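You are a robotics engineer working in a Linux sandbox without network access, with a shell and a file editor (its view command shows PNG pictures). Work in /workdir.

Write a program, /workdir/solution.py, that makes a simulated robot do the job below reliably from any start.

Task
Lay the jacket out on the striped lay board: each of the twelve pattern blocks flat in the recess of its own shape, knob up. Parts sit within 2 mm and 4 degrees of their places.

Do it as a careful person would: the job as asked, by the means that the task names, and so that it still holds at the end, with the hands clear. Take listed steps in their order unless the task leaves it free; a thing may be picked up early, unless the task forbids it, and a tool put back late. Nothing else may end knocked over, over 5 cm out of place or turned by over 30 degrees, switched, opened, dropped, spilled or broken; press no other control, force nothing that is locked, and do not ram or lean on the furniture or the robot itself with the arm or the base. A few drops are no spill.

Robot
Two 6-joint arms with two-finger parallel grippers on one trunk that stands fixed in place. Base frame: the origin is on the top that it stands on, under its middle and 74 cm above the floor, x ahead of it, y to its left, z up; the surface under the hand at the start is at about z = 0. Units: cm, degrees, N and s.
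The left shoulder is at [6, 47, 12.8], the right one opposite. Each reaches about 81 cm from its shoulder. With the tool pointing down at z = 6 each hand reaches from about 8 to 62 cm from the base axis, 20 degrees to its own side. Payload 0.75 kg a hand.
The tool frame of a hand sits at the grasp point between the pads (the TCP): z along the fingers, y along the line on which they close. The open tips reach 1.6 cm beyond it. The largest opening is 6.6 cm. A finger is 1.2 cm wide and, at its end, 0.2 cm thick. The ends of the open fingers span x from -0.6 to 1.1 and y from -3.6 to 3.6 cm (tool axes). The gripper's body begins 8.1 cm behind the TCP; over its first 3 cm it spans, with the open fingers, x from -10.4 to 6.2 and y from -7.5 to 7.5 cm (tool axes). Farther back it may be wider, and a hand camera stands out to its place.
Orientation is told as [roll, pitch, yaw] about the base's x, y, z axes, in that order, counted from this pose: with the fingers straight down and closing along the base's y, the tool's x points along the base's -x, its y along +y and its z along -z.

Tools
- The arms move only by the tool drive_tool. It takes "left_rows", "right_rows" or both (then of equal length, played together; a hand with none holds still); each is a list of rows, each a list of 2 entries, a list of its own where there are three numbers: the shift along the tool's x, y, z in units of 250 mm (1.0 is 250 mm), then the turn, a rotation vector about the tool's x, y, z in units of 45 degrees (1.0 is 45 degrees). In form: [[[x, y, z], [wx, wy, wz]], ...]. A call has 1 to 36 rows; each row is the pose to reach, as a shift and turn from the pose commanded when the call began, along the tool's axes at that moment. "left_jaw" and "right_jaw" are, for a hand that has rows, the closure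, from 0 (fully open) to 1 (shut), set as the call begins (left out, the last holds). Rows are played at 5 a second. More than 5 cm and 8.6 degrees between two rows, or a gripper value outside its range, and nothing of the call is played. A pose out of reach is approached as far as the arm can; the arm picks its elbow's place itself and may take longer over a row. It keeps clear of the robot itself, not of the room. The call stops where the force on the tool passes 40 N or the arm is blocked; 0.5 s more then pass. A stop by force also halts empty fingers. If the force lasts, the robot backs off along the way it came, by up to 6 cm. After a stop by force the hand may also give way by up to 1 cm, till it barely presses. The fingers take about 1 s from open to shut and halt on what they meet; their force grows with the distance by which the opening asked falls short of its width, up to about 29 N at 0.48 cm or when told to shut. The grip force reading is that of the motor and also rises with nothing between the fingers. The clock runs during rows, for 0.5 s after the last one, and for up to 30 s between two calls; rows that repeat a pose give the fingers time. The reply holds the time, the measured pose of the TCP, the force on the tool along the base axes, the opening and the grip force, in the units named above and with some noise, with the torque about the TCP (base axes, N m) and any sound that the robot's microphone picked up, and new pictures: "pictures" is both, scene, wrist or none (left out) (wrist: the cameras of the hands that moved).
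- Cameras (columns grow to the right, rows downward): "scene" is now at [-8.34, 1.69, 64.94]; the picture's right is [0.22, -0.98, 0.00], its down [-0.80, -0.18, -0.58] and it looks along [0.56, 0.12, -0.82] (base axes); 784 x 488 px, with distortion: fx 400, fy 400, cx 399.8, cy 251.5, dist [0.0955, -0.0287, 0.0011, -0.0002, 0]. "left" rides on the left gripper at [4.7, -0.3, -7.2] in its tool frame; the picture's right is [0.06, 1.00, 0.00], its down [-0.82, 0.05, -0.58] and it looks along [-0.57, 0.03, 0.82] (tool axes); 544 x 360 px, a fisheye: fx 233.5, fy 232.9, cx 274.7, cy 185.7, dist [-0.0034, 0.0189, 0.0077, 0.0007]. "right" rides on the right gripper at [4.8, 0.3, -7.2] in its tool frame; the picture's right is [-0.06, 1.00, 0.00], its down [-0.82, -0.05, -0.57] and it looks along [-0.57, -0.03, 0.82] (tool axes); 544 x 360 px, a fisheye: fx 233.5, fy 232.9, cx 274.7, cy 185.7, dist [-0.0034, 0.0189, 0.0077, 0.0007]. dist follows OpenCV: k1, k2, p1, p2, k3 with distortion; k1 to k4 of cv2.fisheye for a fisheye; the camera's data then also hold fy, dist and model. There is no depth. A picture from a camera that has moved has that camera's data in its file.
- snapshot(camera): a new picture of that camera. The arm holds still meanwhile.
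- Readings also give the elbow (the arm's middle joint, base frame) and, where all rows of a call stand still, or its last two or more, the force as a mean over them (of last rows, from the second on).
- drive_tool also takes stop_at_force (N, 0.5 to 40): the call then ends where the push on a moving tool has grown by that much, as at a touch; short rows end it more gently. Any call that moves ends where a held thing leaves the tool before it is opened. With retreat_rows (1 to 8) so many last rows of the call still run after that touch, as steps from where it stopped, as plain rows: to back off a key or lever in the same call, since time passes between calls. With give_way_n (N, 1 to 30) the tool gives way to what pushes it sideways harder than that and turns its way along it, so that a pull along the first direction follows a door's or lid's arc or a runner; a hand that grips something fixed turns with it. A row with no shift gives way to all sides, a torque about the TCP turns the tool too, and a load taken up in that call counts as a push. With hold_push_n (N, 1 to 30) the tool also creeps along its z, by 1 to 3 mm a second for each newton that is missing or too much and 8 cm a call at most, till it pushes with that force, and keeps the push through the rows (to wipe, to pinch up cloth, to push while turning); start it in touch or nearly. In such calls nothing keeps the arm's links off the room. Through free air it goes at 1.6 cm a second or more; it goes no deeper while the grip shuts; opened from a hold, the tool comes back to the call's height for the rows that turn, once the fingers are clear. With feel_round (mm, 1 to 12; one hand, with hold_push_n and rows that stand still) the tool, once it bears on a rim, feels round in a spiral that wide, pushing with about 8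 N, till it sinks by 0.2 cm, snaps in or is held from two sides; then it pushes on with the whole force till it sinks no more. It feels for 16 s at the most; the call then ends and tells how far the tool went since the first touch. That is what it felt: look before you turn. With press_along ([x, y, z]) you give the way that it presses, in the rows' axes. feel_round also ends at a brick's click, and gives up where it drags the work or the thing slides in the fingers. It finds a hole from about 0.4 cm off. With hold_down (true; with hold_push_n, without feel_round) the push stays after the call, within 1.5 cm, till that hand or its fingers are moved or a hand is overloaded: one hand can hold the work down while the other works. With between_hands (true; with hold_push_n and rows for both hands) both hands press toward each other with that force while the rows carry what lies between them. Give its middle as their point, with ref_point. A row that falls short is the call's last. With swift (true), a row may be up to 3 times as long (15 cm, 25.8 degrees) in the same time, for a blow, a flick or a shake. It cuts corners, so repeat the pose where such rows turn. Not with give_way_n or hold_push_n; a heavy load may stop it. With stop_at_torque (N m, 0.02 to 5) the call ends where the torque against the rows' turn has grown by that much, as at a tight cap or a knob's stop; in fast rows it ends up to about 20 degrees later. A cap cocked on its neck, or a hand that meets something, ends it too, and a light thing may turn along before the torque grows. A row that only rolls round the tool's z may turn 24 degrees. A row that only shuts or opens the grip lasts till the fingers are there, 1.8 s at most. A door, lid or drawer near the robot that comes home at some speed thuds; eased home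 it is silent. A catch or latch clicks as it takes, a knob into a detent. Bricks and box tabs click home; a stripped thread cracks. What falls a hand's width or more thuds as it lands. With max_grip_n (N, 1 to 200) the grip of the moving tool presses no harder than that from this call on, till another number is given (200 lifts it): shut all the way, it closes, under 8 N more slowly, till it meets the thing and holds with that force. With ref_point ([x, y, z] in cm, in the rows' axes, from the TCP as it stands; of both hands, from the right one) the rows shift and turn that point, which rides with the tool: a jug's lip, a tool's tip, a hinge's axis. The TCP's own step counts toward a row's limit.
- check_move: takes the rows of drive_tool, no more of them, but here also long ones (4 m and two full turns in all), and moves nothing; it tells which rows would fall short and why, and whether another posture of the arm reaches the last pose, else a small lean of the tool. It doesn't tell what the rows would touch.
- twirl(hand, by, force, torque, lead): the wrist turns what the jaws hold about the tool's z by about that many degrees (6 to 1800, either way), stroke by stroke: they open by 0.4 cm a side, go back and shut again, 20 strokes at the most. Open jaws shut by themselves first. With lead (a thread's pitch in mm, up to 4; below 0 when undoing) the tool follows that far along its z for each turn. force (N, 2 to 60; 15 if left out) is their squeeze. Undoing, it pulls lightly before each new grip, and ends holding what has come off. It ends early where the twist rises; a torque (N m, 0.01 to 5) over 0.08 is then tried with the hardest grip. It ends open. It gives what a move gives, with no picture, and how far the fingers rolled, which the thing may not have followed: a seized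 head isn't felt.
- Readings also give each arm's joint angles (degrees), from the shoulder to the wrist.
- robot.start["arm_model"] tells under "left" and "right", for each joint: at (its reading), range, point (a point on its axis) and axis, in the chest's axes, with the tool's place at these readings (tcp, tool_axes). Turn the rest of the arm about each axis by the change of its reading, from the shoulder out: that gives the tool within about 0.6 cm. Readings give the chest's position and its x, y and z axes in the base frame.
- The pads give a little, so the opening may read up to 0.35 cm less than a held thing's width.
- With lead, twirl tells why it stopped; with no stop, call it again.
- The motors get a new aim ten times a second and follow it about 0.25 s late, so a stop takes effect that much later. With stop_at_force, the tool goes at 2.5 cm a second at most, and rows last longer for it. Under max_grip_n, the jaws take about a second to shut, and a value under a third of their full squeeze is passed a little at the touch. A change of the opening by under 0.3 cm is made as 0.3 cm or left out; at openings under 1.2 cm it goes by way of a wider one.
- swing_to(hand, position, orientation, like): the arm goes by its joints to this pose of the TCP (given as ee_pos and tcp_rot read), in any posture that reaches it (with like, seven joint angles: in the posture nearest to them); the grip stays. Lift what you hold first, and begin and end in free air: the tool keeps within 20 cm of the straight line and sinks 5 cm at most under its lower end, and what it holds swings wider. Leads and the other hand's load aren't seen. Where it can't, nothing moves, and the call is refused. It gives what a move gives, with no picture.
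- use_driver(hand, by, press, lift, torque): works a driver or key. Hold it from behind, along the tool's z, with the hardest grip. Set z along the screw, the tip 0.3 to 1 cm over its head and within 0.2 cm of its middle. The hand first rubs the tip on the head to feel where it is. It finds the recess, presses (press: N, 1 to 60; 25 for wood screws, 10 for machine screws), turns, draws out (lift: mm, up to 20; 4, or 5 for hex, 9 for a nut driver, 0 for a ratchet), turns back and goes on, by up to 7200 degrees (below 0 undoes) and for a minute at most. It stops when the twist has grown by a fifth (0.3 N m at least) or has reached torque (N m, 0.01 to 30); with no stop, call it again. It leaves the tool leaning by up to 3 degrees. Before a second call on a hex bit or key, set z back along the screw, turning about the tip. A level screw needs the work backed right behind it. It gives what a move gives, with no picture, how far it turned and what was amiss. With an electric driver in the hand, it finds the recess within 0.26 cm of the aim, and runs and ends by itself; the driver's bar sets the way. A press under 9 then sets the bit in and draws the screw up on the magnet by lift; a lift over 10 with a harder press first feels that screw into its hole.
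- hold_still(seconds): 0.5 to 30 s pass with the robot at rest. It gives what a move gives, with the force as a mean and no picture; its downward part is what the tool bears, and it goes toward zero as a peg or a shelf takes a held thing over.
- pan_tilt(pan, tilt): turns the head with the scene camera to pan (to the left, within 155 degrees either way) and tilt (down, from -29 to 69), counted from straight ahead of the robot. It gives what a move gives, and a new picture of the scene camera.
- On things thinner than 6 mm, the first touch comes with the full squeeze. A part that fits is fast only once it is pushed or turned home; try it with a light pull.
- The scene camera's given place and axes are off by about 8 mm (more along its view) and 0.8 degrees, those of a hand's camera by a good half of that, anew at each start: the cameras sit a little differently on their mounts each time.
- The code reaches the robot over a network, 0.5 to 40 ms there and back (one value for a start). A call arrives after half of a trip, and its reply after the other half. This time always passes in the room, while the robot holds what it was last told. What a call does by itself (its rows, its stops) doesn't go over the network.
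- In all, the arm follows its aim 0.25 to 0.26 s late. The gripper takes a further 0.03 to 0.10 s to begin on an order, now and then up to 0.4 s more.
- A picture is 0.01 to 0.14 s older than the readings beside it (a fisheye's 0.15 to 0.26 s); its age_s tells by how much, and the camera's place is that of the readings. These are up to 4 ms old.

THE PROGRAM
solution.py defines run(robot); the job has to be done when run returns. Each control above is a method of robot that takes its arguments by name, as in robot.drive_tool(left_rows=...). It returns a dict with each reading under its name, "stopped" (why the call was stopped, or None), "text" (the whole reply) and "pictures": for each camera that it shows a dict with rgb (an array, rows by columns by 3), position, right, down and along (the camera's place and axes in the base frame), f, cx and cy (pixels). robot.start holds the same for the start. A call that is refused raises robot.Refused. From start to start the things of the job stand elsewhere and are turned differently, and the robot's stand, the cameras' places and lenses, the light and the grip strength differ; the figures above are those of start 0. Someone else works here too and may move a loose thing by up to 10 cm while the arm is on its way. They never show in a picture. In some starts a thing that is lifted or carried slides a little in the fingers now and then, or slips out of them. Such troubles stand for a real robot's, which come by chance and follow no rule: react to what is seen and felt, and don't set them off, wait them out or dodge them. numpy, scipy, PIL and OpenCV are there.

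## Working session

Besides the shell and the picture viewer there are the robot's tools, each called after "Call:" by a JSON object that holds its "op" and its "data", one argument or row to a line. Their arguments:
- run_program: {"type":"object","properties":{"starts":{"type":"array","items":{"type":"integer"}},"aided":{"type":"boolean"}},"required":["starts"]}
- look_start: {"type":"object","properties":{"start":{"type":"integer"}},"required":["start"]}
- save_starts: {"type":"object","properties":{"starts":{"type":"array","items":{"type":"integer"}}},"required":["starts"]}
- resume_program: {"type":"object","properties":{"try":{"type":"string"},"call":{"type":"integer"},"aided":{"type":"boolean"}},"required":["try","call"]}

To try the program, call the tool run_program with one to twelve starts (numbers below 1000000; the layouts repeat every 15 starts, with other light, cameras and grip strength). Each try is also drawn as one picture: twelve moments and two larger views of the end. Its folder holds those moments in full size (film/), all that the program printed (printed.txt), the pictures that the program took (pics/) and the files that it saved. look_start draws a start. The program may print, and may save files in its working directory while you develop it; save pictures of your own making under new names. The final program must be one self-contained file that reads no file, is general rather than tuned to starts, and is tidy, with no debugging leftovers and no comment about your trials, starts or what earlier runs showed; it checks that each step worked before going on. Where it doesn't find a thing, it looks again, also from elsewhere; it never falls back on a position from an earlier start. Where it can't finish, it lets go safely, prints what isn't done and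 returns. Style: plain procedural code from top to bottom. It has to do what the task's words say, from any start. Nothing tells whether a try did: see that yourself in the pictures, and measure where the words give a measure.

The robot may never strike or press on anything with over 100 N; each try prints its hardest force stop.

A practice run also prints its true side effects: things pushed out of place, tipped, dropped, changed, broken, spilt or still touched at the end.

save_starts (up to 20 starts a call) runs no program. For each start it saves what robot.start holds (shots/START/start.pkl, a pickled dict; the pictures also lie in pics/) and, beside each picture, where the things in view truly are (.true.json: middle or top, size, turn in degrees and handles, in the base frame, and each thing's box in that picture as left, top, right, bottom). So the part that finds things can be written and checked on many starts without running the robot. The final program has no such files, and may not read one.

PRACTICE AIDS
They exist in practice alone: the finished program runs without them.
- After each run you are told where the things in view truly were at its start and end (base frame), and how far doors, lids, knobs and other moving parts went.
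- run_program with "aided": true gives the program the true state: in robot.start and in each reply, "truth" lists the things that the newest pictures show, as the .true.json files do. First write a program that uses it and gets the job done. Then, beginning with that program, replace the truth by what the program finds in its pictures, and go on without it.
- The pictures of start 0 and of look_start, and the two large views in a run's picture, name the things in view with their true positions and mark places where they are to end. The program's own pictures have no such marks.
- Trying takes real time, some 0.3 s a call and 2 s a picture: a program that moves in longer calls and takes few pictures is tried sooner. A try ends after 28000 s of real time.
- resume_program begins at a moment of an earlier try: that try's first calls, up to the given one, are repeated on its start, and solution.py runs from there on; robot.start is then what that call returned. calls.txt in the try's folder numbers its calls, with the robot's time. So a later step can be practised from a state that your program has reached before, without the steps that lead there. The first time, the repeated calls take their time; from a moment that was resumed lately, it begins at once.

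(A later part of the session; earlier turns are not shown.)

```bash
cd /workdir && cat src/3_arm.py src/4_setup.py
```

```text
# ---------------------------------------------------------------- the arms

def shoulder_of(arm):
    return SHOULDER * [1, arm["side"], 1]


def link_poses(arm, joints):
    """The poses of the elbow, the wrist and the tool."""
    elbow = (level_pose(*shoulder_of(arm), joints[0]) @ pitched(joints[1])
             @ level_pose(0, 0, UPPER_ARM))
    wrist = elbow @ pitched(joints[2]) @ level_pose(0, 0, FOREARM, joints[3])
    return elbow, wrist, wrist @ pitched(joints[4]) @ level_pose(0, 0, HAND, joints[5])


def tool_pose(arm, joints):
    return link_poses(arm, joints)[2]


def solve_joints(arm, tool):
    """The joints for a pose of the tool, with the elbow up; None if it is too far."""
    wrist = tool[:3, 3] - HAND * tool[:3, 2] - shoulder_of(arm)
    bend = (wrist @ wrist - UPPER_ARM ** 2 - FOREARM ** 2) / (2 * UPPER_ARM * FOREARM)
    if abs(bend) >= 1:
        return None
    waist, elbow = np.arctan2(wrist[1], wrist[0]), np.arccos(bend)
    shoulder = (np.arctan2(np.hypot(*wrist[:2]), wrist[2])
                - np.arctan2(FOREARM * np.sin(elbow), UPPER_ARM + FOREARM * bend))
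    hand = (level_pose(0, 0, 0, waist) @ pitched(shoulder + elbow)).T @ tool
    return np.array([waist, shoulder, elbow, np.arctan2(hand[1, 2], hand[0, 2]),
                     np.arccos(np.clip(hand[2, 2], -1, 1)), np.arctan2(hand[2, 1], -hand[2, 0])])


def gravity_load(joints):
    """How strongly gravity pulls on each joint, as a share of its usual load."""
    upper, fore = np.sin(joints[1]), np.sin(joints[1] + joints[2])
    hand = np.sin(joints[1] + joints[2] + joints[4])
    return np.array([0, 0.8 * upper + 0.6 * fore, 0.6 * fore + 0.5 * hand + 0.3, 0, hand, 0])


def reading_error(errors, joints):
    """True less read joint angles: an offset for each joint, and sag under the arm's weight."""
    return errors[:6] + gravity_load(joints) * [0, errors[6], errors[7], 0, errors[8], 0]


def true_tool(arm):
    return tool_pose(arm, arm["joints"] + reading_error(arm["errors"], arm["joints"]))


def joints_for(arm, tool):
    """The readings at which the tool truly has that pose; None if the arm can't take it."""
    joints = solve_joints(arm, tool)
    if joints is None:
        return None
    joints = joints - reading_error(arm["errors"], joints - arm["errors"][:6])
    return joints if np.all((JOINT_LOW < joints) & (joints < JOINT_HIGH)) else None


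def note_reply(arm, reply):
    """Reads the joints from a reply, and sharpens them with the finer reading of the TCP."""
    name, sign = arm["name"], -arm["side"]
    told = np.array(reply[name + "_joint angles"]) * DEG
    joints = np.array([sign * told[0], told[1] + ELBOW_CRANK, told[3] - ELBOW_CRANK,
                       sign * told[4], told[5], sign * told[6]])
    turn = Rotation.from_euler("xyz", reply[name + "_tcp_rot"], degrees=True).as_matrix()
    read = make_pose(turn @ FINGERS_DOWN, reply[name + "_ee_pos"])
    back = inv(tool_pose(arm, joints))
    weight = np.array([70] * 3 + [2000] * 3)
    jacobian = np.array([to_motion(back @ tool_pose(arm, joints + 1e-5 * unit)) / 1e-5 * weight
                         for unit in np.eye(6)]).T
    step = np.linalg.solve(jacobian.T @ jacobian + 2000 ** 2 * np.eye(6),
                           jacobian.T @ (to_motion(back @ read) * weight))
    arm.update(joints=joints + step, opening=reply[name + "_grip_width"], reply=reply)


def make_arm(robot, name):
    place, axes = MOUNTS[name]
    mount = make_pose(Rotation.from_matrix(np.transpose(axes)).as_matrix(), place)
    arm = {"robot": robot, "name": name, "side": SIDES[name], "held": None,
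           "mount": mount, "nominal_mount": mount, "errors": np.zeros(9), "sights": [],
           "balance": np.ones(3), "extra_lead": {1: np.zeros(6), -1: np.zeros(6)}}
    note_reply(arm, robot.start)
    arm["aim"] = arm["joints"] + lead(arm, arm["joints"], np.zeros(6))
    return arm


def command(arm, control, **arguments):
    """Calls one of the robot's controls and takes the arm's readings from the reply."""
    try:
        note_reply(arm, getattr(arm["robot"], control)(**arguments))
    except arm["robot"].Refused as refusal:
        raise RuntimeError(f"a move of the {arm['name']} arm was refused: {refusal}") from None
    return arm["reply"]


def swing(arm, aim):
    """Goes through free air to an aim given outright, so that the aim is known again."""
    tool = tool_pose(arm, aim)
    turn = Rotation.from_matrix(tool[:3, :3] @ FINGERS_DOWN).as_euler("xyz", degrees=True)
    command(arm, "swing_to", hand=arm["name"], position=tool[:3, 3].tolist(),
            orientation=turn.tolist())
    arm["aim"] = np.array(aim)


def drive(arm, aims, opening=None, **options):
    """Plays a list of joint aims, five a second; the jaws are set as the first begins."""
    name = arm["name"]
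    if opening is not None:
        options[name + "_jaw"] = 1 - opening / FULL_OPENING
    for first in range(0, len(aims), 36):
        part = aims[first:first + 36]
        back = inv(tool_pose(arm, arm["aim"]))
        rows = [to_motion(back @ tool_pose(arm, aim)) for aim in part]
        rows = [[(row[:3] / 25).tolist(), (row[3:] / (45 * DEG)).tolist()] for row in rows]
        reply = command(arm, "drive_tool", **{name + "_rows": rows}, **options)
        arm["aim"] = np.array(part[-1])
        if reply["stopped"] or np.abs(arm["aim"] - arm["joints"]).max() > 7 * DEG:
            arm["aim"] = arm["joints"] + lead(arm, arm["joints"], np.zeros(6))
            raise RuntimeError(f"the {name} arm stopped short: {reply['stopped']}")


def lead(arm, joints, direction):
    """How far an aim has to lie ahead of joints that go in these directions (1, -1 or 0).

    The joints are soft: they sag under gravity, and friction makes them trail their aim.
    """
    load = gravity_load(joints)
    sag = np.array([0, 1.15, 0.8, 0, 0.1, 0]) * load
    friction = np.array([0.3, 0.35, 0.42, 0.14, 0.16, 0.26]) + [0, 0.3 * abs(load[1]), 0, 0, 0, 0]
    forward, backward = arm["extra_lead"][1], arm["extra_lead"][-1]
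    return ((direction * friction - sag) * DEG
            + (forward + backward + direction * (forward - backward)) / 2)


def glide(arm, goal, speed=4.0, opening=None, free=True):
    """Eases the joints to these readings, at no more than speed cm a row.

    In free air, what is left of the error corrects the lead of the joints that moved.
    """
    start = arm["joints"]
    direction = np.sign(goal - start) * (np.abs(goal - start) > JOINT_TOLERANCE)
    path = [tool_pose(arm, start + (goal - start) * part) for part in np.linspace(0, 1, 11)]
    steps = np.array([to_motion(inv(a) @ b) for a, b in zip(path, path[1:])])
    count = 16 * max(norm(steps[:, :3], axis=1).max() / speed,
                     norm(steps[:, 3:], axis=1).max() / (7.5 * DEG))
    parts = (1 - np.cos(np.linspace(0, np.pi, int(count) + 3)[1:])) / 2
    points = [start + (goal - start) * part for part in parts]
    drive(arm, [point + lead(arm, point, direction) for point in points + [goal]], opening)
    if free:
        miss = np.clip(goal - arm["joints"], -0.5 * DEG, 0.5 * DEG)
        shared = 0.3 * (np.abs(goal - start) > 5 * DEG)
        for sign, extra in arm["extra_lead"].items():
            extra += miss * np.where(direction == sign, 0.8, shared * (direction != 0))


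def reach_for(arm, tool):
    joints = joints_for(arm, tool)
    if joints is None:
        raise RuntimeError(f"a pose is out of the {arm['name']} arm's reach")
    return joints


def move_tool(arm, tool, within=None, speed=1.5, opening=None):
    """Moves the tool the short way to a true pose and corrects it till it is within so many cm."""
    goal = reach_for(arm, tool)
    for _ in range(4):
        glide(arm, goal, speed, opening)
        miss = to_motion(inv(tool) @ true_tool(arm))
        if within is None or max(norm(miss[:3]), 8 * norm(miss[3:])) < within:
            break


def rise(arm, height, speed=1.5, opening=None):
    """Lifts the tool straight up or, at the end of its reach, by the shoulder alone."""
    joints = joints_for(arm, raised(true_tool(arm), height))
    if joints is None:
        joints = arm["joints"] - [0, height / 60, 0, 0, 0, 0]
    glide(arm, joints, speed, opening)


def set_jaws(arm, opening):
    drive(arm, [arm["aim"]] * 5, opening)


def hand_view(arm):
    """A new picture of the hand camera, placed where that camera truly is."""
    drive(arm, [arm["aim"]], pictures="wrist")
    tool = true_tool(arm)
    view = make_view(arm["reply"]["pictures"][arm["name"]], tool @ arm["mount"], arm["balance"])
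    hide_fingers(view, tool, arm["opening"])
    dbg("view", arm["name"], exact(view["camera"]), exact(tool), arm["opening"], "%.3f %.3f %.3f" % tuple(arm["balance"]))  # DBG
    return view


# ---------------------------------------------------------------- keeping clear

def clearance(job, arm, joints, spare=None):
    """The least room around the hand and what it holds; the spare block is no obstacle."""
    elbow, wrist, tool = link_poses(arm, joints + reading_error(arm["errors"], joints))
    points = placed(tool, HAND_HULL)
    base_radius = np.where(points[:, 2] < 16, 10.2, 7.7)
    if arm["held"]:
        outline = at_height(arm["held"]["kind"]["edge"][0][::8], -PLATE)
        points = np.vstack([points, placed(tool @ arm["held"]["pose"], outline)])
        base_radius = np.r_[base_radius, [8.5] * len(outline)]
    links = np.vstack([np.linspace(elbow[:3, 3], wrist[:3, 3], 8),
                       np.linspace(wrist[:3, 3], tool[:3, 3], 5)[:3]])
    room = [norm(links[:, :2], axis=1) - 8, points[:, 2],
            norm(points[:, :2], axis=1) - np.where(points[:, 2] < 5, 6, 3.5)]
    room += [norm(points[:, :2] - SHOULDER[:2] * [1, side], axis=1) - base_radius
             for side in (1, -1)]
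    on_board = placed(inv(job["board"]), points)
    room.append(np.maximum((np.abs(on_board[:, :2]) - BOARD_HALF).max(1) - 1, on_board[:, 2]))
    blocks = [(block["pose"], block["kind"]["radius"]) for block in job["loose"]
              if block is not spare]
    blocks += [(job["board"] @ seat["block"], 0) for seat in job["seats"]
               if seat["block"] is not None]
    for pose, radius in blocks:
        aside, above = norm(points[:, :2] - pose[:2, 3], axis=1), points[:, 2] - pose[2, 3]
        room += [np.maximum(aside - 1.4, above - KNOB_HEIGHT), np.maximum(aside - radius, above + 0.3)]
    return min(part.min() for part in room)


def hanging_joints(arm, waist, radius, height, spin):
    """The joints that hold the tool straight down at that distance from the shoulder."""
    tool = level_pose(*shoulder_of(arm)[:2], height, waist) @ level_pose(radius, 0, 0)
    return np.r_[solve_joints(arm, tool @ pitched(np.pi))[:5], spin]


def travel(job, arm, goal, opening=None):
    """Takes the joints to a far goal by the simplest way that keeps clear of everything."""
    start = arm["joints"]
    routes = [[goal]]
    for radius, height in ((40, 13), (28, 13), (28, 20)):
        middle = (start + goal) / 2
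        routes.append([hanging_joints(arm, middle[0], radius, height, middle[5]), goal])
    for radius, height in ((28, 13), (22, 22)):
        routes.append([hanging_joints(arm, end[0], radius, height, end[5])
                       for end in (start, goal)] + [goal])
    wanted = min(1.3, clearance(job, arm, start), clearance(job, arm, goal)) - 0.2
    rooms = []
    for route in routes:
        rooms.append(min(clearance(job, arm, joints) for a, b in zip([start] + route, route)
                         for joints in np.linspace(a, b, 2 + int(np.abs(b - a).max() / (3 * DEG)))))
        if rooms[-1] >= wanted:
            break
    for joints in routes[np.argmax(rooms)]:
        glide(arm, joints, opening=opening)


def park(job, arm):
    if np.abs(arm["joints"] - PARKED).max() > 5 * DEG:
        travel(job, arm, PARKED)


def work_with(job, arm):
    """Gets the other arm out of this one's way."""
    for other in job["arms"]:
        if other is not arm:
            park(job, other)
    job["working"] = arm


# ---------------------------------------------------------------- finding the board and blocks

def head_view(job, pan, tilt):
    picture = job["robot"].pan_tilt(pan=pan, tilt=tilt)["pictures"]["scene"]
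    axes = Rotation.from_matrix(np.transpose([picture[key] for key in ("right", "down", "along")]))
    camera = make_pose(axes.as_matrix(), picture["position"]) @ job["head_error"]
    dbg("view scene", exact(camera), "%.3f %.3f %.3f" % tuple(job["balance"]))  # DBG
    return make_view(picture, camera, job["balance"])


def levelled(pose, z):
    return level_pose(*pose[:2, 3], z, yaw_of(pose))


def correct_head(job, view, seen):
    """Corrects the head camera's pose so that the board, seen there, lies where it is known to."""
    camera = job["board"] @ inv(seen) @ view["camera"]
    job["head_error"] = job["head_error"] @ inv(view["camera"]) @ camera
    job["balance"] = white_balance(view, seen, job["seats"])


def find_board(job):
    """Finds the board with the head camera. Gives the view and the board's pose in it."""
    for pan, tilt in HEAD_POSES:
        view = head_view(job, pan, tilt)
        guess = seek_board(view, job["seats"], (-35, -70), (130, 140), np.arange(0, 360, 3) * DEG)
        fit = fit_board(view, guess, job["seats"], (5, 4, 3, 2, 2), [2, 2, 2, 0.03, 0.03, 0.06])
        if fit["share"] > 0.5 and fit["count"] > 300:
            job["board"] = levelled(fit["pose"], BOARD_TOP)
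            return view, fit["pose"]
    raise LookupError("the lay board is nowhere to be seen")


def missing_kinds(job):
    """The kinds of block that are neither seated nor known to lie somewhere."""
    kinds = [seat["kind"] for seat in job["seats"] if seat["block"] is None]
    for block in job["loose"]:
        kinds.remove(next(kind for kind in kinds if kind["name"] == block["kind"]["name"]))
    return kinds


def distinct(kinds):
    return list({kind["name"]: kind for kind in kinds}.values())


def over_board(job, pose, margin=0.0):
    return bool(np.all(np.abs((inv(job["board"]) @ pose)[:2, 3]) < BOARD_HALF + margin))


def without_seated(job, view, paint):
    """A copy of the view in which the seated blocks of that paint are masked."""
    for seat in job["seats"]:
        if seat["block"] is not None and seat["kind"]["paint"] == paint:
            view = without_block(view, seat["kind"], job["board"] @ seat["block"])
    return view


def loose_candidates(job, view, kinds, corner, size, cell):
    """Blocks in the view that lie on the table or on the board, but not in a recess."""
    found = []
    for paint in sorted({kind["paint"] for kind in kinds}):
        alike = [kind for kind in kinds if kind["paint"] == paint]
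        masked = without_seated(job, view, paint)
        on_table = seek_blocks(masked, alike, corner, size, PLATE, cell)
        found += [judge(masked, kind, pose, score, False) for score, kind, pose in on_table
                  if not over_board(job, pose, -1)]
        on_board = [candidate for z in (BOARD_TOP + PLATE, BOARD_TOP + PLATE + 1.3)
                    for candidate in seek_blocks(masked, alike, job["board"][:2, 3] - 30, (60, 60),
                                                 z, cell) if over_board(job, candidate[2], 1)]
        on_board.sort(key=lambda candidate: -candidate[0])
        found += [judge(masked, kind, pose, score, True) for score, kind, pose in on_board[:12]]
    return sorted(found, key=lambda block: -block["rank"])


def list_blocks(job, view, corner, size, least):
    """Adds the missing blocks that the view shows, with at least that rank, to the loose ones.

    Where a close look has found nothing before, only a very clear block is believed.
    """
    for block in loose_candidates(job, view, distinct(missing_kinds(job)), corner, size, 0.25):
        place = block["pose"][:2, 3]
        wanted = block["kind"]["name"] in [kind["name"] for kind in missing_kinds(job)]
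        near = min(norm(place - shoulder_of(arm)[:2]) for arm in job["arms"]) < 82
        doubtful = any(norm(place - bare) < 3 for bare in job["bare"])
        if (wanted and near and block["rank"] > (0.75 if doubtful else least)
                and not any(overlap(block, other) for other in job["loose"])):
            job["loose"].append(block)
            dbg("found", block["kind"]["name"], "%.2f" % block["rank"], show(block["pose"]))  # DBG


def survey(job, view=None):
    """Lists the loose blocks anew, turning the head as long as some are missing."""
    job["loose"] = []
    views = [view] if view else []
    for least in (0.62, 0.42):
        for index, (pan, tilt) in enumerate(HEAD_POSES):
            if missing_kinds(job):
                if index == len(views):
                    views.append(head_view(job, pan, tilt))
                list_blocks(job, views[index], (-35, -70), (120, 140), least)


def search_by_hand(job):
    """Sweeps the table with the hand cameras for blocks that the head doesn't see."""
    for arm in job["arms"]:
        for radius, waist in SEARCH_POSES:
            joints = hanging_joints(arm, -arm["side"] * waist * DEG, radius, 20, 0)
            if missing_kinds(job) and clearance(job, arm, joints) > 3:
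                work_with(job, arm)
                travel(job, arm, joints, FULL_OPENING)
                list_blocks(job, hand_view(arm), true_tool(arm)[:2, 3] - 30, (60, 60), 0.42)


# ---------------------------------------------------------------- calibration

def measure_mount(arm):
    """Finds how the hand camera truly sits, from the open fingers in its picture."""
    view = dict(hand_view(arm), camera=arm["mount"])
    view["clear"] = np.ones_like(view["clear"])
    fit = fit_fingers(view, arm["opening"])
    dbg("mount", arm["name"], fit["count"], "%.2f" % fit["share"], show6(fit["pose"]))  # DBG
    if fit["share"] < 0.5:
        return False
    arm["finger_fit"] = dict(fit, pose=inv(arm["mount"]) @ fit["pose"])
    arm["mount"] = inv(arm["finger_fit"]["pose"])
    return True


def weighted_miss(fit, expected, least):
    """How far a fitted pose is from the expected one, in units of the doubt about it."""
    doubt = inv(fit["information"] + 1e-3 * np.eye(6)) + np.diag(np.square(least))
    return np.linalg.solve(np.linalg.cholesky(doubt), to_motion(inv(fit["pose"]) @ expected))


def calibration_misses(values, arms, board):
    """Values: a shift and turn of the board, then for each arm its errors and its mount's."""
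    misses = [values[:3] / [1.5, 1.5, 1 * DEG]]
    board = board @ level_pose(values[0], values[1], 0, values[2])
    for arm, own in zip(arms, values[3:].reshape(len(arms), 15)):
        mount = from_motion(own[9:]) @ arm["nominal_mount"]
        misses.append(own / ([2 * DEG] * 6 + [0.7 * DEG] * 3 + [0.5] * 3 + [0.5 * DEG] * 3))
        if "finger_fit" in arm:
            misses.append(weighted_miss(arm["finger_fit"], inv(mount), [0.02] * 3 + [0.2 * DEG] * 3))
        for joints, fit in arm["sights"]:
            camera = tool_pose(arm, joints + reading_error(own[:9], joints)) @ mount
            misses.append(weighted_miss(fit, inv(camera) @ board, [0.04] * 3 + [0.1 * DEG] * 3))
    return np.concatenate(misses)


def solve_calibration(job, board):
    """Fits the arms' errors, their cameras' mounts and the board's place to all sights of it."""
    result = least_squares(calibration_misses, np.zeros(3 + 15 * len(job["arms"])), loss="soft_l1",
                           f_scale=3, x_scale="jac", args=(job["arms"], board))
    job["board"] = board @ level_pose(*result.x[:2], 0, result.x[2])
    for arm, own in zip(job["arms"], result.x[3:].reshape(-1, 15)):
        arm.update(errors=own[:9], mount=from_motion(own[9:]) @ arm["nominal_mount"])
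    dbg("calibration cost %.1f" % result.cost, show(job["board"]), *[a["errors"] / DEG for a in job["arms"]])  # DBG


def sight_board(job, view):
    """Finds the board in a hand camera's view, within some cm and degrees of its known place."""
    board = job["board"]
    guess = seek_board(view, job["seats"], board[:2, 3] - 28, (56, 56),
                       yaw_of(board) + np.arange(-10, 11, 2) * DEG)
    fits = [fit_board(view, start, job["seats"], (16, 12, 9, 7, 5, 4, 3, 2, 2),
                      [2, 2, 1.5] + [4 * DEG] * 3) for start in (guess, board)]
    return max(fits, key=lambda fit: fit["count"])


def calibrate(job, arm, board):
    """Looks at the board from several postures and fits the arm's errors to what is seen."""
    toward = job["board"][:2, 3] - shoulder_of(arm)[:2]
    waist, middle = np.arctan2(toward[1], toward[0]), min(norm(toward), 50)
    good = 0
    for turn, out, height, spin, roll, pitch in CALIBRATION_POSES:
        joints = hanging_joints(arm, waist + turn * DEG, middle + out, height, spin * DEG)
        joints += np.array([0, 0, 0, roll, pitch, 0]) * DEG
        if clearance(job, arm, joints) < 3:
            continue
        travel(job, arm, joints)
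        view = hand_view(arm)
        fit = sight_board(job, view)
        dbg("sight", arm["name"], fit["count"], "%.2f" % fit["share"], show6(inv(job["board"]) @ fit["pose"]))  # DBG
        if fit["share"] < 0.6 or fit["count"] < 200:
            continue
        arm["balance"] = white_balance(view, fit["pose"], job["seats"])
        arm["sights"].append((arm["joints"], dict(fit, pose=inv(view["camera"]) @ fit["pose"])))
        solve_calibration(job, board)
        good += 1
        if good == 4:
            break
    return good >= 2


def set_up(job):
    """Finds the board, calibrates both arms and the head camera by it, and finds the blocks."""
    for arm in job["arms"]:
        swing(arm, PARKED)
    view, seen = find_board(job)
    board = job["board"]
    for arm in job["arms"]:
        work_with(job, arm)
        for waist in (0, 25, 50):
            travel(job, arm, PARKED - [arm["side"] * waist * DEG, 0, 0, 0, 0, 0])
            if measure_mount(arm):
                break
        if not calibrate(job, arm, board):
            raise LookupError(f"the {arm['name']} hand's camera doesn't find the board")
    park(job, job["working"])
    correct_head(job, view, seen)
    survey(job)
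    corners = at_height(BOARD_HALF * [(-1, -1), (1, -1), (1, 1), (-1, 1)], 0)
    standing = ([block["pose"][:3, 3] for block in job["loose"]] + list(placed(job["board"], corners))
                + [shoulder_of(arm) for arm in job["arms"]])
    job["table"] = cv2.convexHull(np.float32([point[:2] for point in standing]))
```

```bash
cd /workdir && cat src/5_plan.py src/7_job.py
```

```text
# ---------------------------------------------------------------- planning

def grip_pose(heading, tilt):
    """The tool in the frame of the block that it holds, leaning about its closing line.

    A tool that leans far takes the knob higher up and nearer to its tips.
    """
    far = ramp(tilt, 52 * DEG, 64 * DEG)
    return (level_pose(0, 0, GRIP_HEIGHT + 0.35 * far, heading) @ pitched(np.pi - tilt)
            @ level_pose(*-GRIP_POINT) @ level_pose(0, 0, -0.3 * far))


def grip_choices(job, kind, most_tilt):
    """Grips with their costs, the best first.

    The best are upright, close along the block's length, and are unlike any that failed.
    """
    failed = job["failed"].get(kind["name"], [])
    choices = []
    for tilt in range(0, most_tilt + 1, 4):
        for heading in np.arange(0, 360, 10) * DEG:
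            grip = grip_pose(heading, tilt * DEG)
            alike = sum(grip[:3, 1] @ other[:3, 1] > 0.9 for other in failed)
            choices.append((tilt + 1.8 * kind["radius"] * np.cos(heading) ** 2 + 10 * alike, grip))
    return sorted(choices, key=lambda choice: choice[0])


def backed_off(tool, distance):
    """The tool drawn away from its grip, half upward and half along its own axis."""
    return raised(tool @ level_pose(0, 0, -distance / 2), distance / 2)


def taking_poses(tool):
    return [tool, raised(tool, CARRY_Z - PLATE), backed_off(tool, LOOK_DISTANCE)]


def laying_poses(goal, grip):
    return [goal @ grip, raised(goal @ grip, CARRY_Z - goal[2, 3])]


def posture_cost(job, arm, tools, spare):
    """How awkward it is to hold the tool in these poses; infinite if it can't be done."""
    cost, postures = 0, []
    for tool in tools:
        postures.append(joints_for(arm, tool))
        if postures[-1] is None:
            return np.inf
        _, shoulder, elbow, roll, pitch, spin = np.abs(postures[-1] / DEG)
        if elbow < 13 or roll > 80 or not 7 < pitch < 119 or spin > 162:
            return np.inf
        cost += (6 * max(0, shoulder - 77) + 0.5 * max(0, 40 - elbow) + 0.2 * max(0, roll - 40)
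                 + 0.5 * max(0, 30 - pitch) + 0.2 * max(0, spin - 130)) / len(tools)
    room = [clearance(job, arm, joints, spare) for joints in postures]
    return cost + 5 * max(0, 2.5 - min(room[1:])) if min(room) > 0.5 else np.inf


def plan_carry(job, arm, block, goal, choices):
    """The best grip with which the arm takes the block where it lies and sets it at the goal."""
    best = {"cost": np.inf}
    for cost, grip in choices:
        if cost >= best["cost"]:
            break
        cost += posture_cost(job, arm, laying_poses(goal, grip), block)
        if cost < best["cost"]:
            cost += posture_cost(job, arm, taking_poses(block["pose"] @ grip), block)
        if cost < best["cost"]:
            best = {"cost": cost, "arm": arm, "block": block, "grip": grip, "goal": goal}
    return best


def open_seats(job, kind):
    return [seat for seat in job["seats"]
            if seat["block"] is None and seat["kind"]["name"] == kind["name"]]


def plan_seating(job, block):
    """The best way for either arm to take the block straight to its recess."""
    choices = grip_choices(job, block["kind"], MOST_SEATING_TILT)
    plans = [{"cost": np.inf}]
    for arm in job["arms"]:
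        if tilt_needed(arm, block["pose"]) <= MOST_SEATING_TILT:
            for seat in open_seats(job, block["kind"]):
                for pose in seat["poses"]:
                    plan = plan_carry(job, arm, block, job["board"] @ pose, choices)
                    cost = plan["cost"] + (0 if arm is job["working"] else 8)
                    plans.append(dict(plan, cost=cost, seat=seat, seat_pose=pose))
    return min(plans, key=lambda plan: plan["cost"])


def tilt_needed(arm, pose):
    """About how many degrees the tool has to lean outward to reach that far."""
    distance = norm(pose[:2, 3] - shoulder_of(arm)[:2])
    return np.interp(distance, (52, 58, 66, 78, 80), (0, 3, 27, 64, 200))


def bearing_of(arm, pose):
    x, y = pose[:2, 3] - shoulder_of(arm)[:2]
    return np.arctan2(y, x)


def hardship(job, kind, pose):
    """How far the tool must lean to take a block from there to its recess."""
    return min(max(tilt_needed(arm, pose), tilt_needed(arm, job["board"] @ seat["poses"][0]))
               + 0.2 * tilt_needed(arm, pose)
               for arm in job["arms"] for seat in open_seats(job, kind))


def lies_free(job, block, pose):
    """Whether the block could lie there: on the table and apart from everything else."""
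    points = placed(pose, block["kind"]["edge"][0][::5])
    beside = (np.abs(placed(inv(job["board"]), points)[:, :2]) - BOARD_HALF).max(1)
    if cv2.pointPolygonTest(job["table"], tuple(pose[:2, 3]), True) < 0 or beside.min() < 2:
        return False
    if any(norm(points[:, :2] - SHOULDER[:2] * [abs(side), side], axis=1).min() < radius
           for side, radius in ((1, 14), (-1, 14), (0, 9))):
        return False
    for other in job["loose"]:
        if other is not block:
            others = placed(other["pose"], other["kind"]["edge"][0][::5])
            if norm(points[:, None, :2] - others[:, :2], axis=2).min() < 2.5:
                return False
    return True


def free_places(job, arm, block):
    """Poses in which the arm might lay the block on the table, the handiest first."""
    kind, here = block["kind"], block["pose"]
    spots = [level_pose(x, y, PLATE) for x in range(8, 72, 3) for y in range(-45, 46, 3)]
    spots = [spot for spot in spots
             if not over_board(job, spot, 3) and tilt_needed(arm, spot) <= MOST_TILT]
    spots.sort(key=lambda spot: hardship(job, kind, spot) + 0.2 * norm(spot[:2, 3] - here[:2, 3]))
    for spot in spots:
        swung = bearing_of(arm, spot) - bearing_of(arm, here)
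        for turn in (0, 45, -45, 90, -90, 180):
            pose = spot @ level_pose(0, 0, 0, yaw_of(here) + swung + turn * DEG)
            if lies_free(job, block, pose):
                yield pose


def plan_shift(job, arm, block):
    """A way to lay the block where it can be seated from, or at least nearer to that."""
    kind, here = block["kind"], block["pose"]
    choices = [(cost, grip) for cost, grip in grip_choices(job, kind, MOST_TILT)
               if posture_cost(job, arm, taking_poses(here @ grip), block) < np.inf][:24]
    nearer, chances = None, 12
    for goal in free_places(job, arm, block) if choices else ():
        plan = plan_carry(job, arm, block, goal, choices)
        if plan["cost"] == np.inf:
            continue
        block["pose"] = goal
        seatable = plan_seating(job, block)["cost"] < np.inf
        block["pose"] = here
        if seatable:
            return plan
        if not nearer and hardship(job, kind, goal) < hardship(job, kind, here) - 8:
            nearer = dict(plan, cost=plan["cost"] + 100)
        chances -= 1
        if not chances:
            break
    return nearer


def urgency(job, plan):
    """Blocks that lie on the board come first, then one just looked at, then the easy ones."""
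    block = plan["block"]
    return (100 * over_board(job, block["pose"], 2) + 40 * block.get("seen", 0) - plan["cost"]
            - 25 * len(job["failed"].get(block["kind"]["name"], [])))


def plan_next(job):
    """What to do next: seat a block, or else shift one that no arm can seat."""
    blocks = [block for block in job["loose"]
              if len(job["failed"].get(block["kind"]["name"], [])) < MOST_TRIES]
    blocks.sort(key=lambda block: hardship(job, block["kind"], block["pose"]))
    plans = [plan_seating(job, block) for block in blocks]
    stuck = [block for block, plan in zip(blocks, plans) if plan["cost"] == np.inf]
    plans = [plan for plan in plans if plan["cost"] < np.inf]
    for block in stuck:
        if not plans or over_board(job, block["pose"], 2):
            plans += filter(None, (plan_shift(job, arm, block) for arm in job["arms"]))
    return max(plans, key=lambda plan: urgency(job, plan), default=None)


# ---------------------------------------------------------------- checking the work

def inspect(job, seat):
    """Looks closely at a seated block, and lists it as loose if it has left its recess."""
    pose = job["board"] @ seat["pose"]
    block = {"kind": seat["kind"], "pose": raised(pose, RECESS_DEPTH), "rank": 1}
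    choices = grip_choices(job, seat["kind"], MOST_SEATING_TILT)
    plans = [plan_carry(dict(job, seats=[]), arm, block, pose, choices) for arm in job["arms"]]
    plan = min(plans, key=lambda plan: plan["cost"] - 15 * (plan.get("arm") is job["working"]))
    if plan["cost"] == np.inf:
        raise RuntimeError(f"no hand gets near the seated {seat['kind']['name']}")
    arm = plan["arm"]
    work_with(job, arm)
    above = backed_off(block["pose"] @ plan["grip"], LOOK_DISTANCE)
    travel(job, arm, reach_for(arm, above), FULL_OPENING)
    if not confirm_seated(job, arm, seat, seat["pose"]):
        print(f"The {seat['kind']['name']} is out of its recess.")
        job["loose"].append(block)


def check_board(job):
    """Looks with the head whether the board has moved. Gives the view and its pose in that."""
    view = head_view(job, *HEAD_POSES[0])
    fit = fit_board(view, job["board"], job["seats"], (5, 4, 3, 2, 2), BOARD_SPREAD)
    dbg("check board", fit["count"], "%.2f" % fit["share"], show6(inv(job["board"]) @ fit["pose"]))  # DBG
    if fit["share"] > 0.6 and still_there(job["board"], fit["pose"], 0.25):
        return view, fit["pose"]
    return find_board(job)


def looks_displaced(job, view, board, seat):
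    """Whether a seated block, with no loose one on it, doesn't show where it should."""
    kind, pose = seat["kind"], board @ seat["block"]
    for block in job["loose"]:
        points = placed(block["pose"], block["kind"]["edge"][0])
        if norm(points[:, None, :2] - placed(pose, kind["edge"][0])[:, :2], axis=2).min() < 0.5:
            return False
    fit = fit_block(view, kind, pose, SEATED_SPREAD, ())
    dbg("   head sees", kind["name"], "%.2f" % fit["share"])  # DBG
    return fit["share"] < 0.8


def take_stock(job):
    """With both arms out of the way, finds the board and the loose blocks, and checks the rest."""
    for arm in job["arms"]:
        park(job, arm)
    view, board = check_board(job)
    survey(job, view)
    for seat in [seat for seat in job["seats"]
                 if seat["block"] is not None and looks_displaced(job, view, board, seat)]:
        inspect(job, seat)


# ---------------------------------------------------------------- the job

def carry_out(job, plan):
    """Takes one block to its recess or, if the plan has none, to a handier place."""
    arm, block, grip, seat = plan["arm"], plan["block"], plan["grip"], plan.get("seat")
    name = block["kind"]["name"]
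    work_with(job, arm)
    if not look_at(job, arm, block, grip):
        return
    if (seat and still_there(plan["goal"], block["pose"], 0.45)
            and confirm_seated(job, arm, seat, plan["seat_pose"])):
        unlist(job, block)
    elif not take(job, arm, block, grip):
        return
    elif not seat:
        lay_down(job, arm, plan["goal"])
    elif not seat_block(job, arm, plan["seat_pose"]):
        raise RuntimeError(f"the {name} doesn't go into its recess")
    elif not confirm_seated(job, arm, seat, plan["seat_pose"]):
        raise RuntimeError(f"the {name} doesn't lie flat in its recess")


def free_hand(job, arm):
    """Gets a hand clear of the work, and lays down what it holds."""
    if arm["held"] and holds_knob(arm):
        rise(arm, max(0.5, CARRY_Z - held_pose(arm)[2, 3]))
        swing(arm, arm["aim"])
        put_aside(job, arm)
    else:
        arm["held"] = None
        set_jaws(arm, max(arm["opening"], RELEASE_OPENING))
        rise(arm, max(0.5, 9 - true_tool(arm)[2, 3]))
        swing(arm, arm["aim"])


def attempt(job, action, *arguments):
    """Tells whether the action worked. If not, frees the hand and takes stock anew."""
    try:
        action(job, *arguments)
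        return True
    except RuntimeError as trouble:
        print(f"Taking stock, as {trouble}.")
    for _ in range(3):
        try:
            free_hand(job, job["working"])
            take_stock(job)
            return False
        except RuntimeError as trouble:
            print(f"Once more, as {trouble}.")
    raise LookupError("the arm finds no way on")


def lay_blocks(job):
    """Seats block after block as long as there is one that can be taken."""
    for _ in range(MOST_ROUNDS):
        plan = plan_next(job)
        if plan is None:
            return
        name = plan["block"]["kind"]["name"]
        dbg("PLAN", name, plan["arm"]["name"], "tilt %d heading %d" % (round(tilt_of(plan["grip"]) / DEG), round(np.arctan2(-plan["grip"][0, 1], plan["grip"][1, 1]) / DEG)), "seat" if plan.get("seat") else "shift", show(plan["block"]["pose"]), "->", show(plan["goal"]))  # DBG
        if not attempt(job, carry_out, plan):
            job["failed"].setdefault(name, []).append(plan["grip"])
        if DBG_STOP(job): raise LookupError("debug stop")  # DBG


def left_to_do(job):
    return [seat["kind"]["name"] for seat in job["seats"] if seat["block"] is None]


def do_job(job):
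    """Lays the blocks and inspects them all, till an inspection finds nothing amiss."""
    set_up(job)
    for _ in range(MOST_PASSES):
        lay_blocks(job)
        if not left_to_do(job):
            for seat in sorted(job["seats"], key=lambda seat: (job["board"] @ seat["pose"])[1, 3]):
                if seat["block"] is not None:
                    attempt(job, inspect, seat)
        attempt(job, take_stock)
        if not left_to_do(job):
            return
        attempt(job, search_by_hand)


def withdraw(job, arm):
    """Leaves the hand empty and clear of the work."""
    try:
        if arm["held"]:
            free_hand(job, arm)
        park(job, arm)
    except RuntimeError as trouble:
        print(f"The {arm['name']} arm stays where it is, as {trouble}.")


def run(robot):
    robot = Recorder(robot)  # DBG
    job = {"robot": robot, "arms": [make_arm(robot, name) for name in SIDES], "working": None,
           "seats": build_seats(), "loose": [], "bare": [], "failed": {},
           "head_error": np.eye(4), "balance": np.ones(3)}
    try:
        do_job(job)
    except (LookupError, RuntimeError) as trouble:
        print(f"Stopping, as {trouble}.")
    if job["working"]:
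        withdraw(job, job["working"])
    if left_to_do(job):
        print("Not in their recesses: " + ", ".join(left_to_do(job)) + ".")
    else:
        print("All twelve blocks lie flat in their recesses.")
```

```bash
cd /workdir && cat src/6_work.py; cat dev/build.py
```

```text
# ---------------------------------------------------------------- taking a block

def refit_block(view, kind, pose, spread, enough=0.85):
    """Fits a block close to where it should be or, if too little agrees with that, freely."""
    close = fit_block(view, kind, pose, spread)
    dbg("   fit", kind["name"], close["count"], "%.2f" % close["share"], show6(inv(pose) @ close["pose"]))  # DBG
    if close["share"] > enough:
        return close
    free = fit_askew(view, kind, pose, WIDE_REACHES)
    dbg("      free", free["count"], "%.2f" % free["share"], show6(inv(pose) @ free["pose"]))  # DBG
    return free if free["share"] > max(0.55, close["share"] + 0.12) else close


def refit_loose(job, view, block):
    """Fits a loose block. One on the board or at its edge may well lie askew."""
    if over_board(job, block["pose"], block["kind"]["radius"] / 2):
        return refit_block(view, block["kind"], block["pose"], ASKEW_SPREAD)
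    return refit_block(view, block["kind"], block["pose"], LYING_SPREAD, enough=0.65)


def identify(job, view, block):
    """Corrects kind and pose of a block from a close view. Tells whether it was found."""
    kinds = distinct([seat["kind"] for seat in job["seats"] if seat["block"] is None
                      and seat["kind"]["paint"] == block["kind"]["paint"]])
    middle = block["pose"][:2, 3]
    fits = []
    for found in loose_candidates(job, view, kinds, middle - 20, (40, 40), 0.2):
        same = found["kind"]["name"] == block["kind"]["name"]
        taken = any(overlap(found, other) for other in job["loose"] if other is not block)
        if found["rank"] > 0.2 and (norm(found["pose"][:2, 3] - middle) < 4 or same and not taken):
            fit = refit_loose(job, view, found)
            fits.append(dict(fit, kind=found["kind"], rank=found["rank"] + fit["share"]))
            dbg("    candidate", found["kind"]["name"], "%.2f" % found["rank"])  # DBG
            if len(fits) == 4 or fit["share"] > 0.95:
                break
    best = max(fits, key=lambda fit: fit["rank"], default=None)
    if best is None or best["share"] < 0.55:
        return False
    if best["kind"]["name"] != block["kind"]["name"]:
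        namesakes = [other for other in job["loose"]
                     if other["kind"]["name"] == best["kind"]["name"]]
        if len(namesakes) == len(open_seats(job, best["kind"])):
            min(namesakes, key=lambda other: other["rank"])["kind"] = block["kind"]
    block.update(kind=best["kind"], pose=best["pose"], rank=best["rank"], seen=True)
    return True


def still_there(before, after, distance):
    change = to_motion(inv(before) @ after)
    return norm(change[:3]) < distance and norm(change[3:]) < 8 * distance * DEG


def holds_knob(arm):
    return abs(arm["opening"] - 2 * KNOB_RADIUS + 0.1) < 0.35


def look_at(job, arm, block, grip):
    """Measures the block from above. Tells whether the planned grip still suits it."""
    name, planned = block["kind"]["name"], block["pose"]
    travel(job, arm, reach_for(arm, backed_off(planned @ grip, LOOK_DISTANCE)), FULL_OPENING)
    if not identify(job, hand_view(arm), block):
        job["bare"].append(planned[:2, 3])
        raise RuntimeError(f"the {name} isn't where it was seen")
    dbg("  look", block["kind"]["name"], show(block["pose"]), "moved", show6(inv(planned) @ block["pose"]))  # DBG
    return (block["kind"]["name"] == name and still_there(planned, block["pose"], 2.5)
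            and all(joints_for(arm, tool) is not None
                    for tool in taking_poses(block["pose"] @ grip)))


def take(job, arm, block, grip):
    """Takes the block by its knob and lifts it. False if it has moved meanwhile."""
    kind = block["kind"]
    near = NEAR_DISTANCE + 2 * ramp(tilt_of(grip), 30 * DEG, 55 * DEG)
    move_tool(arm, backed_off(block["pose"] @ grip, near), 0.25, opening=APPROACH_OPENING)
    fit = refit_loose(job, hand_view(arm), block)
    if fit["share"] < 0.5 or not still_there(block["pose"], fit["pose"], 0.7):
        rise(arm, LOOK_DISTANCE - near)
        return False
    block["pose"] = fit["pose"]
    move_tool(arm, block["pose"] @ grip, 0.12, speed=0.8)
    dbg("  at grip", show6(inv(block["pose"] @ grip) @ true_tool(arm)))  # DBG

    set_jaws(arm, 0)
    if not holds_knob(arm):
        raise RuntimeError(f"the fingers missed the knob of the {kind['name']}")
    held = inv(true_tool(arm)) @ block["pose"]
    held[1, 3] = 0
    arm["held"] = {"kind": kind, "pose": held, "from": block["pose"]}
    unlist(job, block)
    rise(arm, CARRY_Z - placed(block["pose"], kind["edge"][0])[:, 2].min())
    dbg("  lifted", arm["opening"], arm["reply"][arm["name"] + "_grasp_force"])  # DBG
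    return True


def unlist(job, block):
    job["loose"] = [other for other in job["loose"] if other is not block]


def check_hold(arm):
    if not holds_knob(arm):
        name, arm["held"] = arm["held"]["kind"]["name"], None
        raise RuntimeError(f"the {name} slipped out of the fingers")


def held_pose(arm):
    return true_tool(arm) @ arm["held"]["pose"]


def move_held(arm, pose, within=None, speed=1.0):
    move_tool(arm, pose @ inv(arm["held"]["pose"]), within, speed)


def carry(job, arm, goal):
    """Carries the held block to high above the goal."""
    check_hold(arm)
    above = raised(goal, CARRY_Z - goal[2, 3])
    travel(job, arm, reach_for(arm, above @ inv(arm["held"]["pose"])))


def let_go(arm):
    """Takes the load off the fingers, opens them and rises straight."""
    drive(arm, [arm["joints"] + lead(arm, arm["joints"], np.zeros(6))] * 2)
    set_jaws(arm, RELEASE_OPENING)
    arm["held"] = None
    rise(arm, 2.2, speed=0.7)
    rise(arm, 2.3, opening=FULL_OPENING)


def lay_down(job, arm, goal):
    """Lays the held block on the table."""
    carry(job, arm, goal)
    kind = arm["held"]["kind"]
    move_held(arm, raised(goal, 0.8), 0.2)
    bear_down(arm, goal, 0.25)
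    job["loose"].append({"kind": kind, "pose": levelled(held_pose(arm), PLATE), "rank": 2})
    let_go(arm)


def put_aside(job, arm):
    """Lays the held block on the handiest free place of the table."""
    block = {"kind": arm["held"]["kind"], "pose": held_pose(arm)}
    grip, empty = inv(arm["held"]["pose"]), dict(arm, held=None)
    for goal in free_places(job, arm, block):
        if posture_cost(job, empty, laying_poses(goal, grip), None) < np.inf:
            return lay_down(job, arm, goal)
    return lay_down(job, arm, arm["held"]["from"])


# ---------------------------------------------------------------- seating a block

def against_board(job, view, board):
    """A copy of the view in which only what lies before the board or a green block is clear."""
    inside = np.zeros_like(view["clear"])
    rim = edge_points(BOARD_HALF * [(-1, -1), (1, -1), (1, 1), (-1, 1)], 1)[0]
    cv2.fillPoly(inside, [np.round(pixels_of(view, board, rim)).astype(np.int32)], 1)
    return without_seated(dict(job, board=board), dict(view, clear=view["clear"] * inside), "tan")


def measure_held(job, view, board, tool, held):
    """Fits the held block. Between the pads its knob can only slide, tip over and spin."""
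    kind, pose = held["kind"], tool @ held["pose"]
    if kind["paint"] == "tan":
        view = against_board(job, view, board)
    closing = held["pose"][1, :3]
    pads = level_pose(0, 0, GRIP_HEIGHT, np.arctan2(-closing[0], closing[1]))
    motions = np.array([to_motion(pads @ from_motion(1e-4 * unit) @ inv(pads)) / 1e-4
                        for unit in np.eye(6)]).T
    close = fit_block(view, kind, pose, motions * HELD_SPREAD, lifted=True)
    dbg("   fit", kind["name"], close["count"], "%.2f" % close["share"], show6(inv(pose) @ close["pose"]))  # DBG
    if close["share"] > 0.92:
        return close
    starts = [pose @ pads @ from_motion(np.array([0, 0, 0, 0, tip, spin]) * DEG) @ inv(pads)
              for tip in (0, -11, 11, -22, 22) for spin in (0, -10, 10)]
    free = best_of(fit_block(view, kind, start, motions * SLIPPED_SPREAD, WIDE_REACHES, lifted=True)
                   for start in starts)
    dbg("      free", free["count"], "%.2f" % free["share"], show6(inv(pose) @ free["pose"]))  # DBG
    return free if free["share"] > close["share"] + 0.07 else close


def sight_seat(job, arm, board):
    """Measures the held block and the board in one picture.

    Gives the board's pose, and whether the block showed well enough to be measured.
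    """
    view, held, tool = hand_view(arm), arm["held"], true_tool(arm)
    check_hold(arm)
    fit = measure_held(job, view, board, tool, held)
    measured = fit["share"] > 0.68 and fit["count"] >= 20
    if measured:
        held["pose"] = inv(tool) @ fit["pose"]
    view = without_block(view, held["kind"], tool @ held["pose"])
    fit = fit_board(view, board, job["seats"], (12, 8, 5, 4, 3, 2, 2), BOARD_SPREAD)
    dbg("   board", fit["count"], "%.2f" % fit["share"], show6(inv(board) @ fit["pose"]))  # DBG
    if fit["share"] < 0.4 or fit["count"] < 40:
        raise RuntimeError("the board isn't where it was seen")
    return fit["pose"], measured


def bear_down(arm, pose, depth):
    """Aims the held block so far below a pose that it will come to bear on what is there."""
    glide(arm, reach_for(arm, raised(pose, -depth) @ inv(arm["held"]["pose"])), 0.35, free=False)


def stir(arm, pose, radius, turn):
    """Lets the wrist move the bearing block along a widening spiral about the pose."""
    joints = reach_for(arm, raised(pose, -BEARING) @ inv(arm["held"]["pose"]))
    back = inv(tool_pose(arm, joints) @ arm["held"]["pose"])
    slopes = np.array([to_motion(back @ tool_pose(arm, joints + 1e-4 * unit) @ arm["held"]["pose"])
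                       for unit in np.eye(6)[3:]]).T[[0, 1, 5]] / 1e-4
    phase = np.arange(1, 31) * 2 * np.pi / 7
    size = np.linspace(0.3, 1, len(phase))
    shifts = size * [radius * np.cos(phase), radius * np.sin(phase), turn * np.sin(0.61 * phase)]
    wrist = np.vstack([np.zeros(3), np.linalg.solve(slopes, shifts).T])
    aims = []
    for before, after in zip(wrist, wrist[1:]):
        step = joints + np.r_[0, 0, 0, after]
        step += lead(arm, step, np.r_[0, 0, 0, np.sign(after - before)])
        aims.append(np.r_[arm["aim"][:3], step[3:]])
    drive(arm, aims + [np.r_[arm["aim"][:3], (joints + lead(arm, joints, np.zeros(6)))[3:]]])


def ease_in(arm, goal):
    """Lowers the lined-up block, stirs it if it comes to bear on the rim, and presses it home."""
    on_top = raised(goal, RECESS_DEPTH)
    move_held(arm, raised(on_top, 0.2), 0.06, speed=0.35)
    dbg("  low miss", show6(inv(goal) @ held_pose(arm)))  # DBG
    bear_down(arm, on_top, BEARING)
    dbg("  bearing", show6(inv(goal) @ held_pose(arm)), force(arm))  # DBG
    for radius, turn in ((0.2, 0.4), (0.35, 1.0), (None, None)):
        if height_over(arm, on_top) < -0.2:
            bear_down(arm, goal, BEARING)
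            dbg("  pressed", show6(inv(goal) @ held_pose(arm)), force(arm))  # DBG
            if height_over(arm, goal) < 0.15:
                return True
        if radius:
            stir(arm, on_top, radius, turn * DEG)
            dbg("  stirred", show6(inv(goal) @ held_pose(arm)), force(arm))  # DBG
    return False


def height_over(arm, pose):
    return (inv(pose) @ held_pose(arm))[2, 3]


def seat_block(job, arm, seat_pose):
    """Lines the held block up over its recess and eases it in. Tells whether it went in."""
    DBG_DROP(job, arm, job["board"] @ seat_pose)  # DBG
    carry(job, arm, job["board"] @ seat_pose)
    board, _ = sight_seat(job, arm, job["board"])
    for _ in range(4):
        for _ in range(3):
            move_held(arm, raised(board @ seat_pose, RECESS_DEPTH + HOVER), 0.08)
            board, measured = sight_seat(job, arm, board)
            miss = to_motion(inv(board @ seat_pose) @ held_pose(arm))
            dbg("  hover miss", measured, show6(inv(board @ seat_pose) @ held_pose(arm)))  # DBG
            if measured and norm(miss[:2]) < 0.2 and norm(miss[3:]) < 1.5 * DEG:
                break
        if not measured:
            return False
        if ease_in(arm, board @ seat_pose):
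            let_go(arm)
            return True
    return False


def lies_in(kind, miss):
    """Whether a block that is so far off its seated pose lies flat in the recess."""
    corners = placed(from_motion(miss), at_height(kind["outline"], 0))
    return norm(miss[:2]) < 0.25 and corners[:, 2].max() < 0.25


def confirm_seated(job, arm, seat, seat_pose):
    """Measures a released block against the board. Books it as seated only if it lies flat."""
    view, kind = hand_view(arm), seat["kind"]
    seat["block"] = None
    board = fit_board(without_block(view, kind, job["board"] @ seat_pose), job["board"],
                      job["seats"], (12, 8, 5, 4, 3, 2, 2), BOARD_SPREAD)["pose"]
    fit = refit_block(view, kind, board @ seat_pose, [0.1, 0.1, 0.2, 1.5 * DEG, 1.5 * DEG, 1 * DEG])
    miss = to_motion(inv(board @ seat_pose) @ fit["pose"])
    dbg("  confirm", show6(from_motion(miss)))  # DBG
    if fit["share"] < 0.5 or not lies_in(kind, miss):
        return False
    flat = fit_block(view, kind, board @ seat_pose, SEATED_SPREAD, ())
    play = 0.7 * RECESS_PLAY * np.array([1, 1, 0, 0, 0, 1 / kind["radius"]])
    offset = np.clip(to_motion(inv(board @ seat_pose) @ flat["pose"]), -play, play)
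    seat.update(block=seat_pose @ from_motion(offset), pose=seat_pose)
    return True
import sys,glob,re
src=''.join(open(f).read() for f in sorted(glob.glob('/workdir/src/[0-9]*.py')))
if sys.argv[1]=='final':
    src=''.join(l for l in src.splitlines(True) if not l.rstrip().endswith('# DBG'))
else:
    src+=open('/workdir/dev/dbg.py').read()+'DROPS = %s\n'%(sys.argv[4] if len(sys.argv)>4 else 0)+'STOP_TRIES, STOP_SEATED = %s, %s\n'%(sys.argv[2] if len(sys.argv)>2 else 99,sys.argv[3] if len(sys.argv)>3 else 99)
compile(src,'solution.py','exec'); open('/workdir/solution.py','w').write(src); print(len(src.splitlines()),'lines')
```

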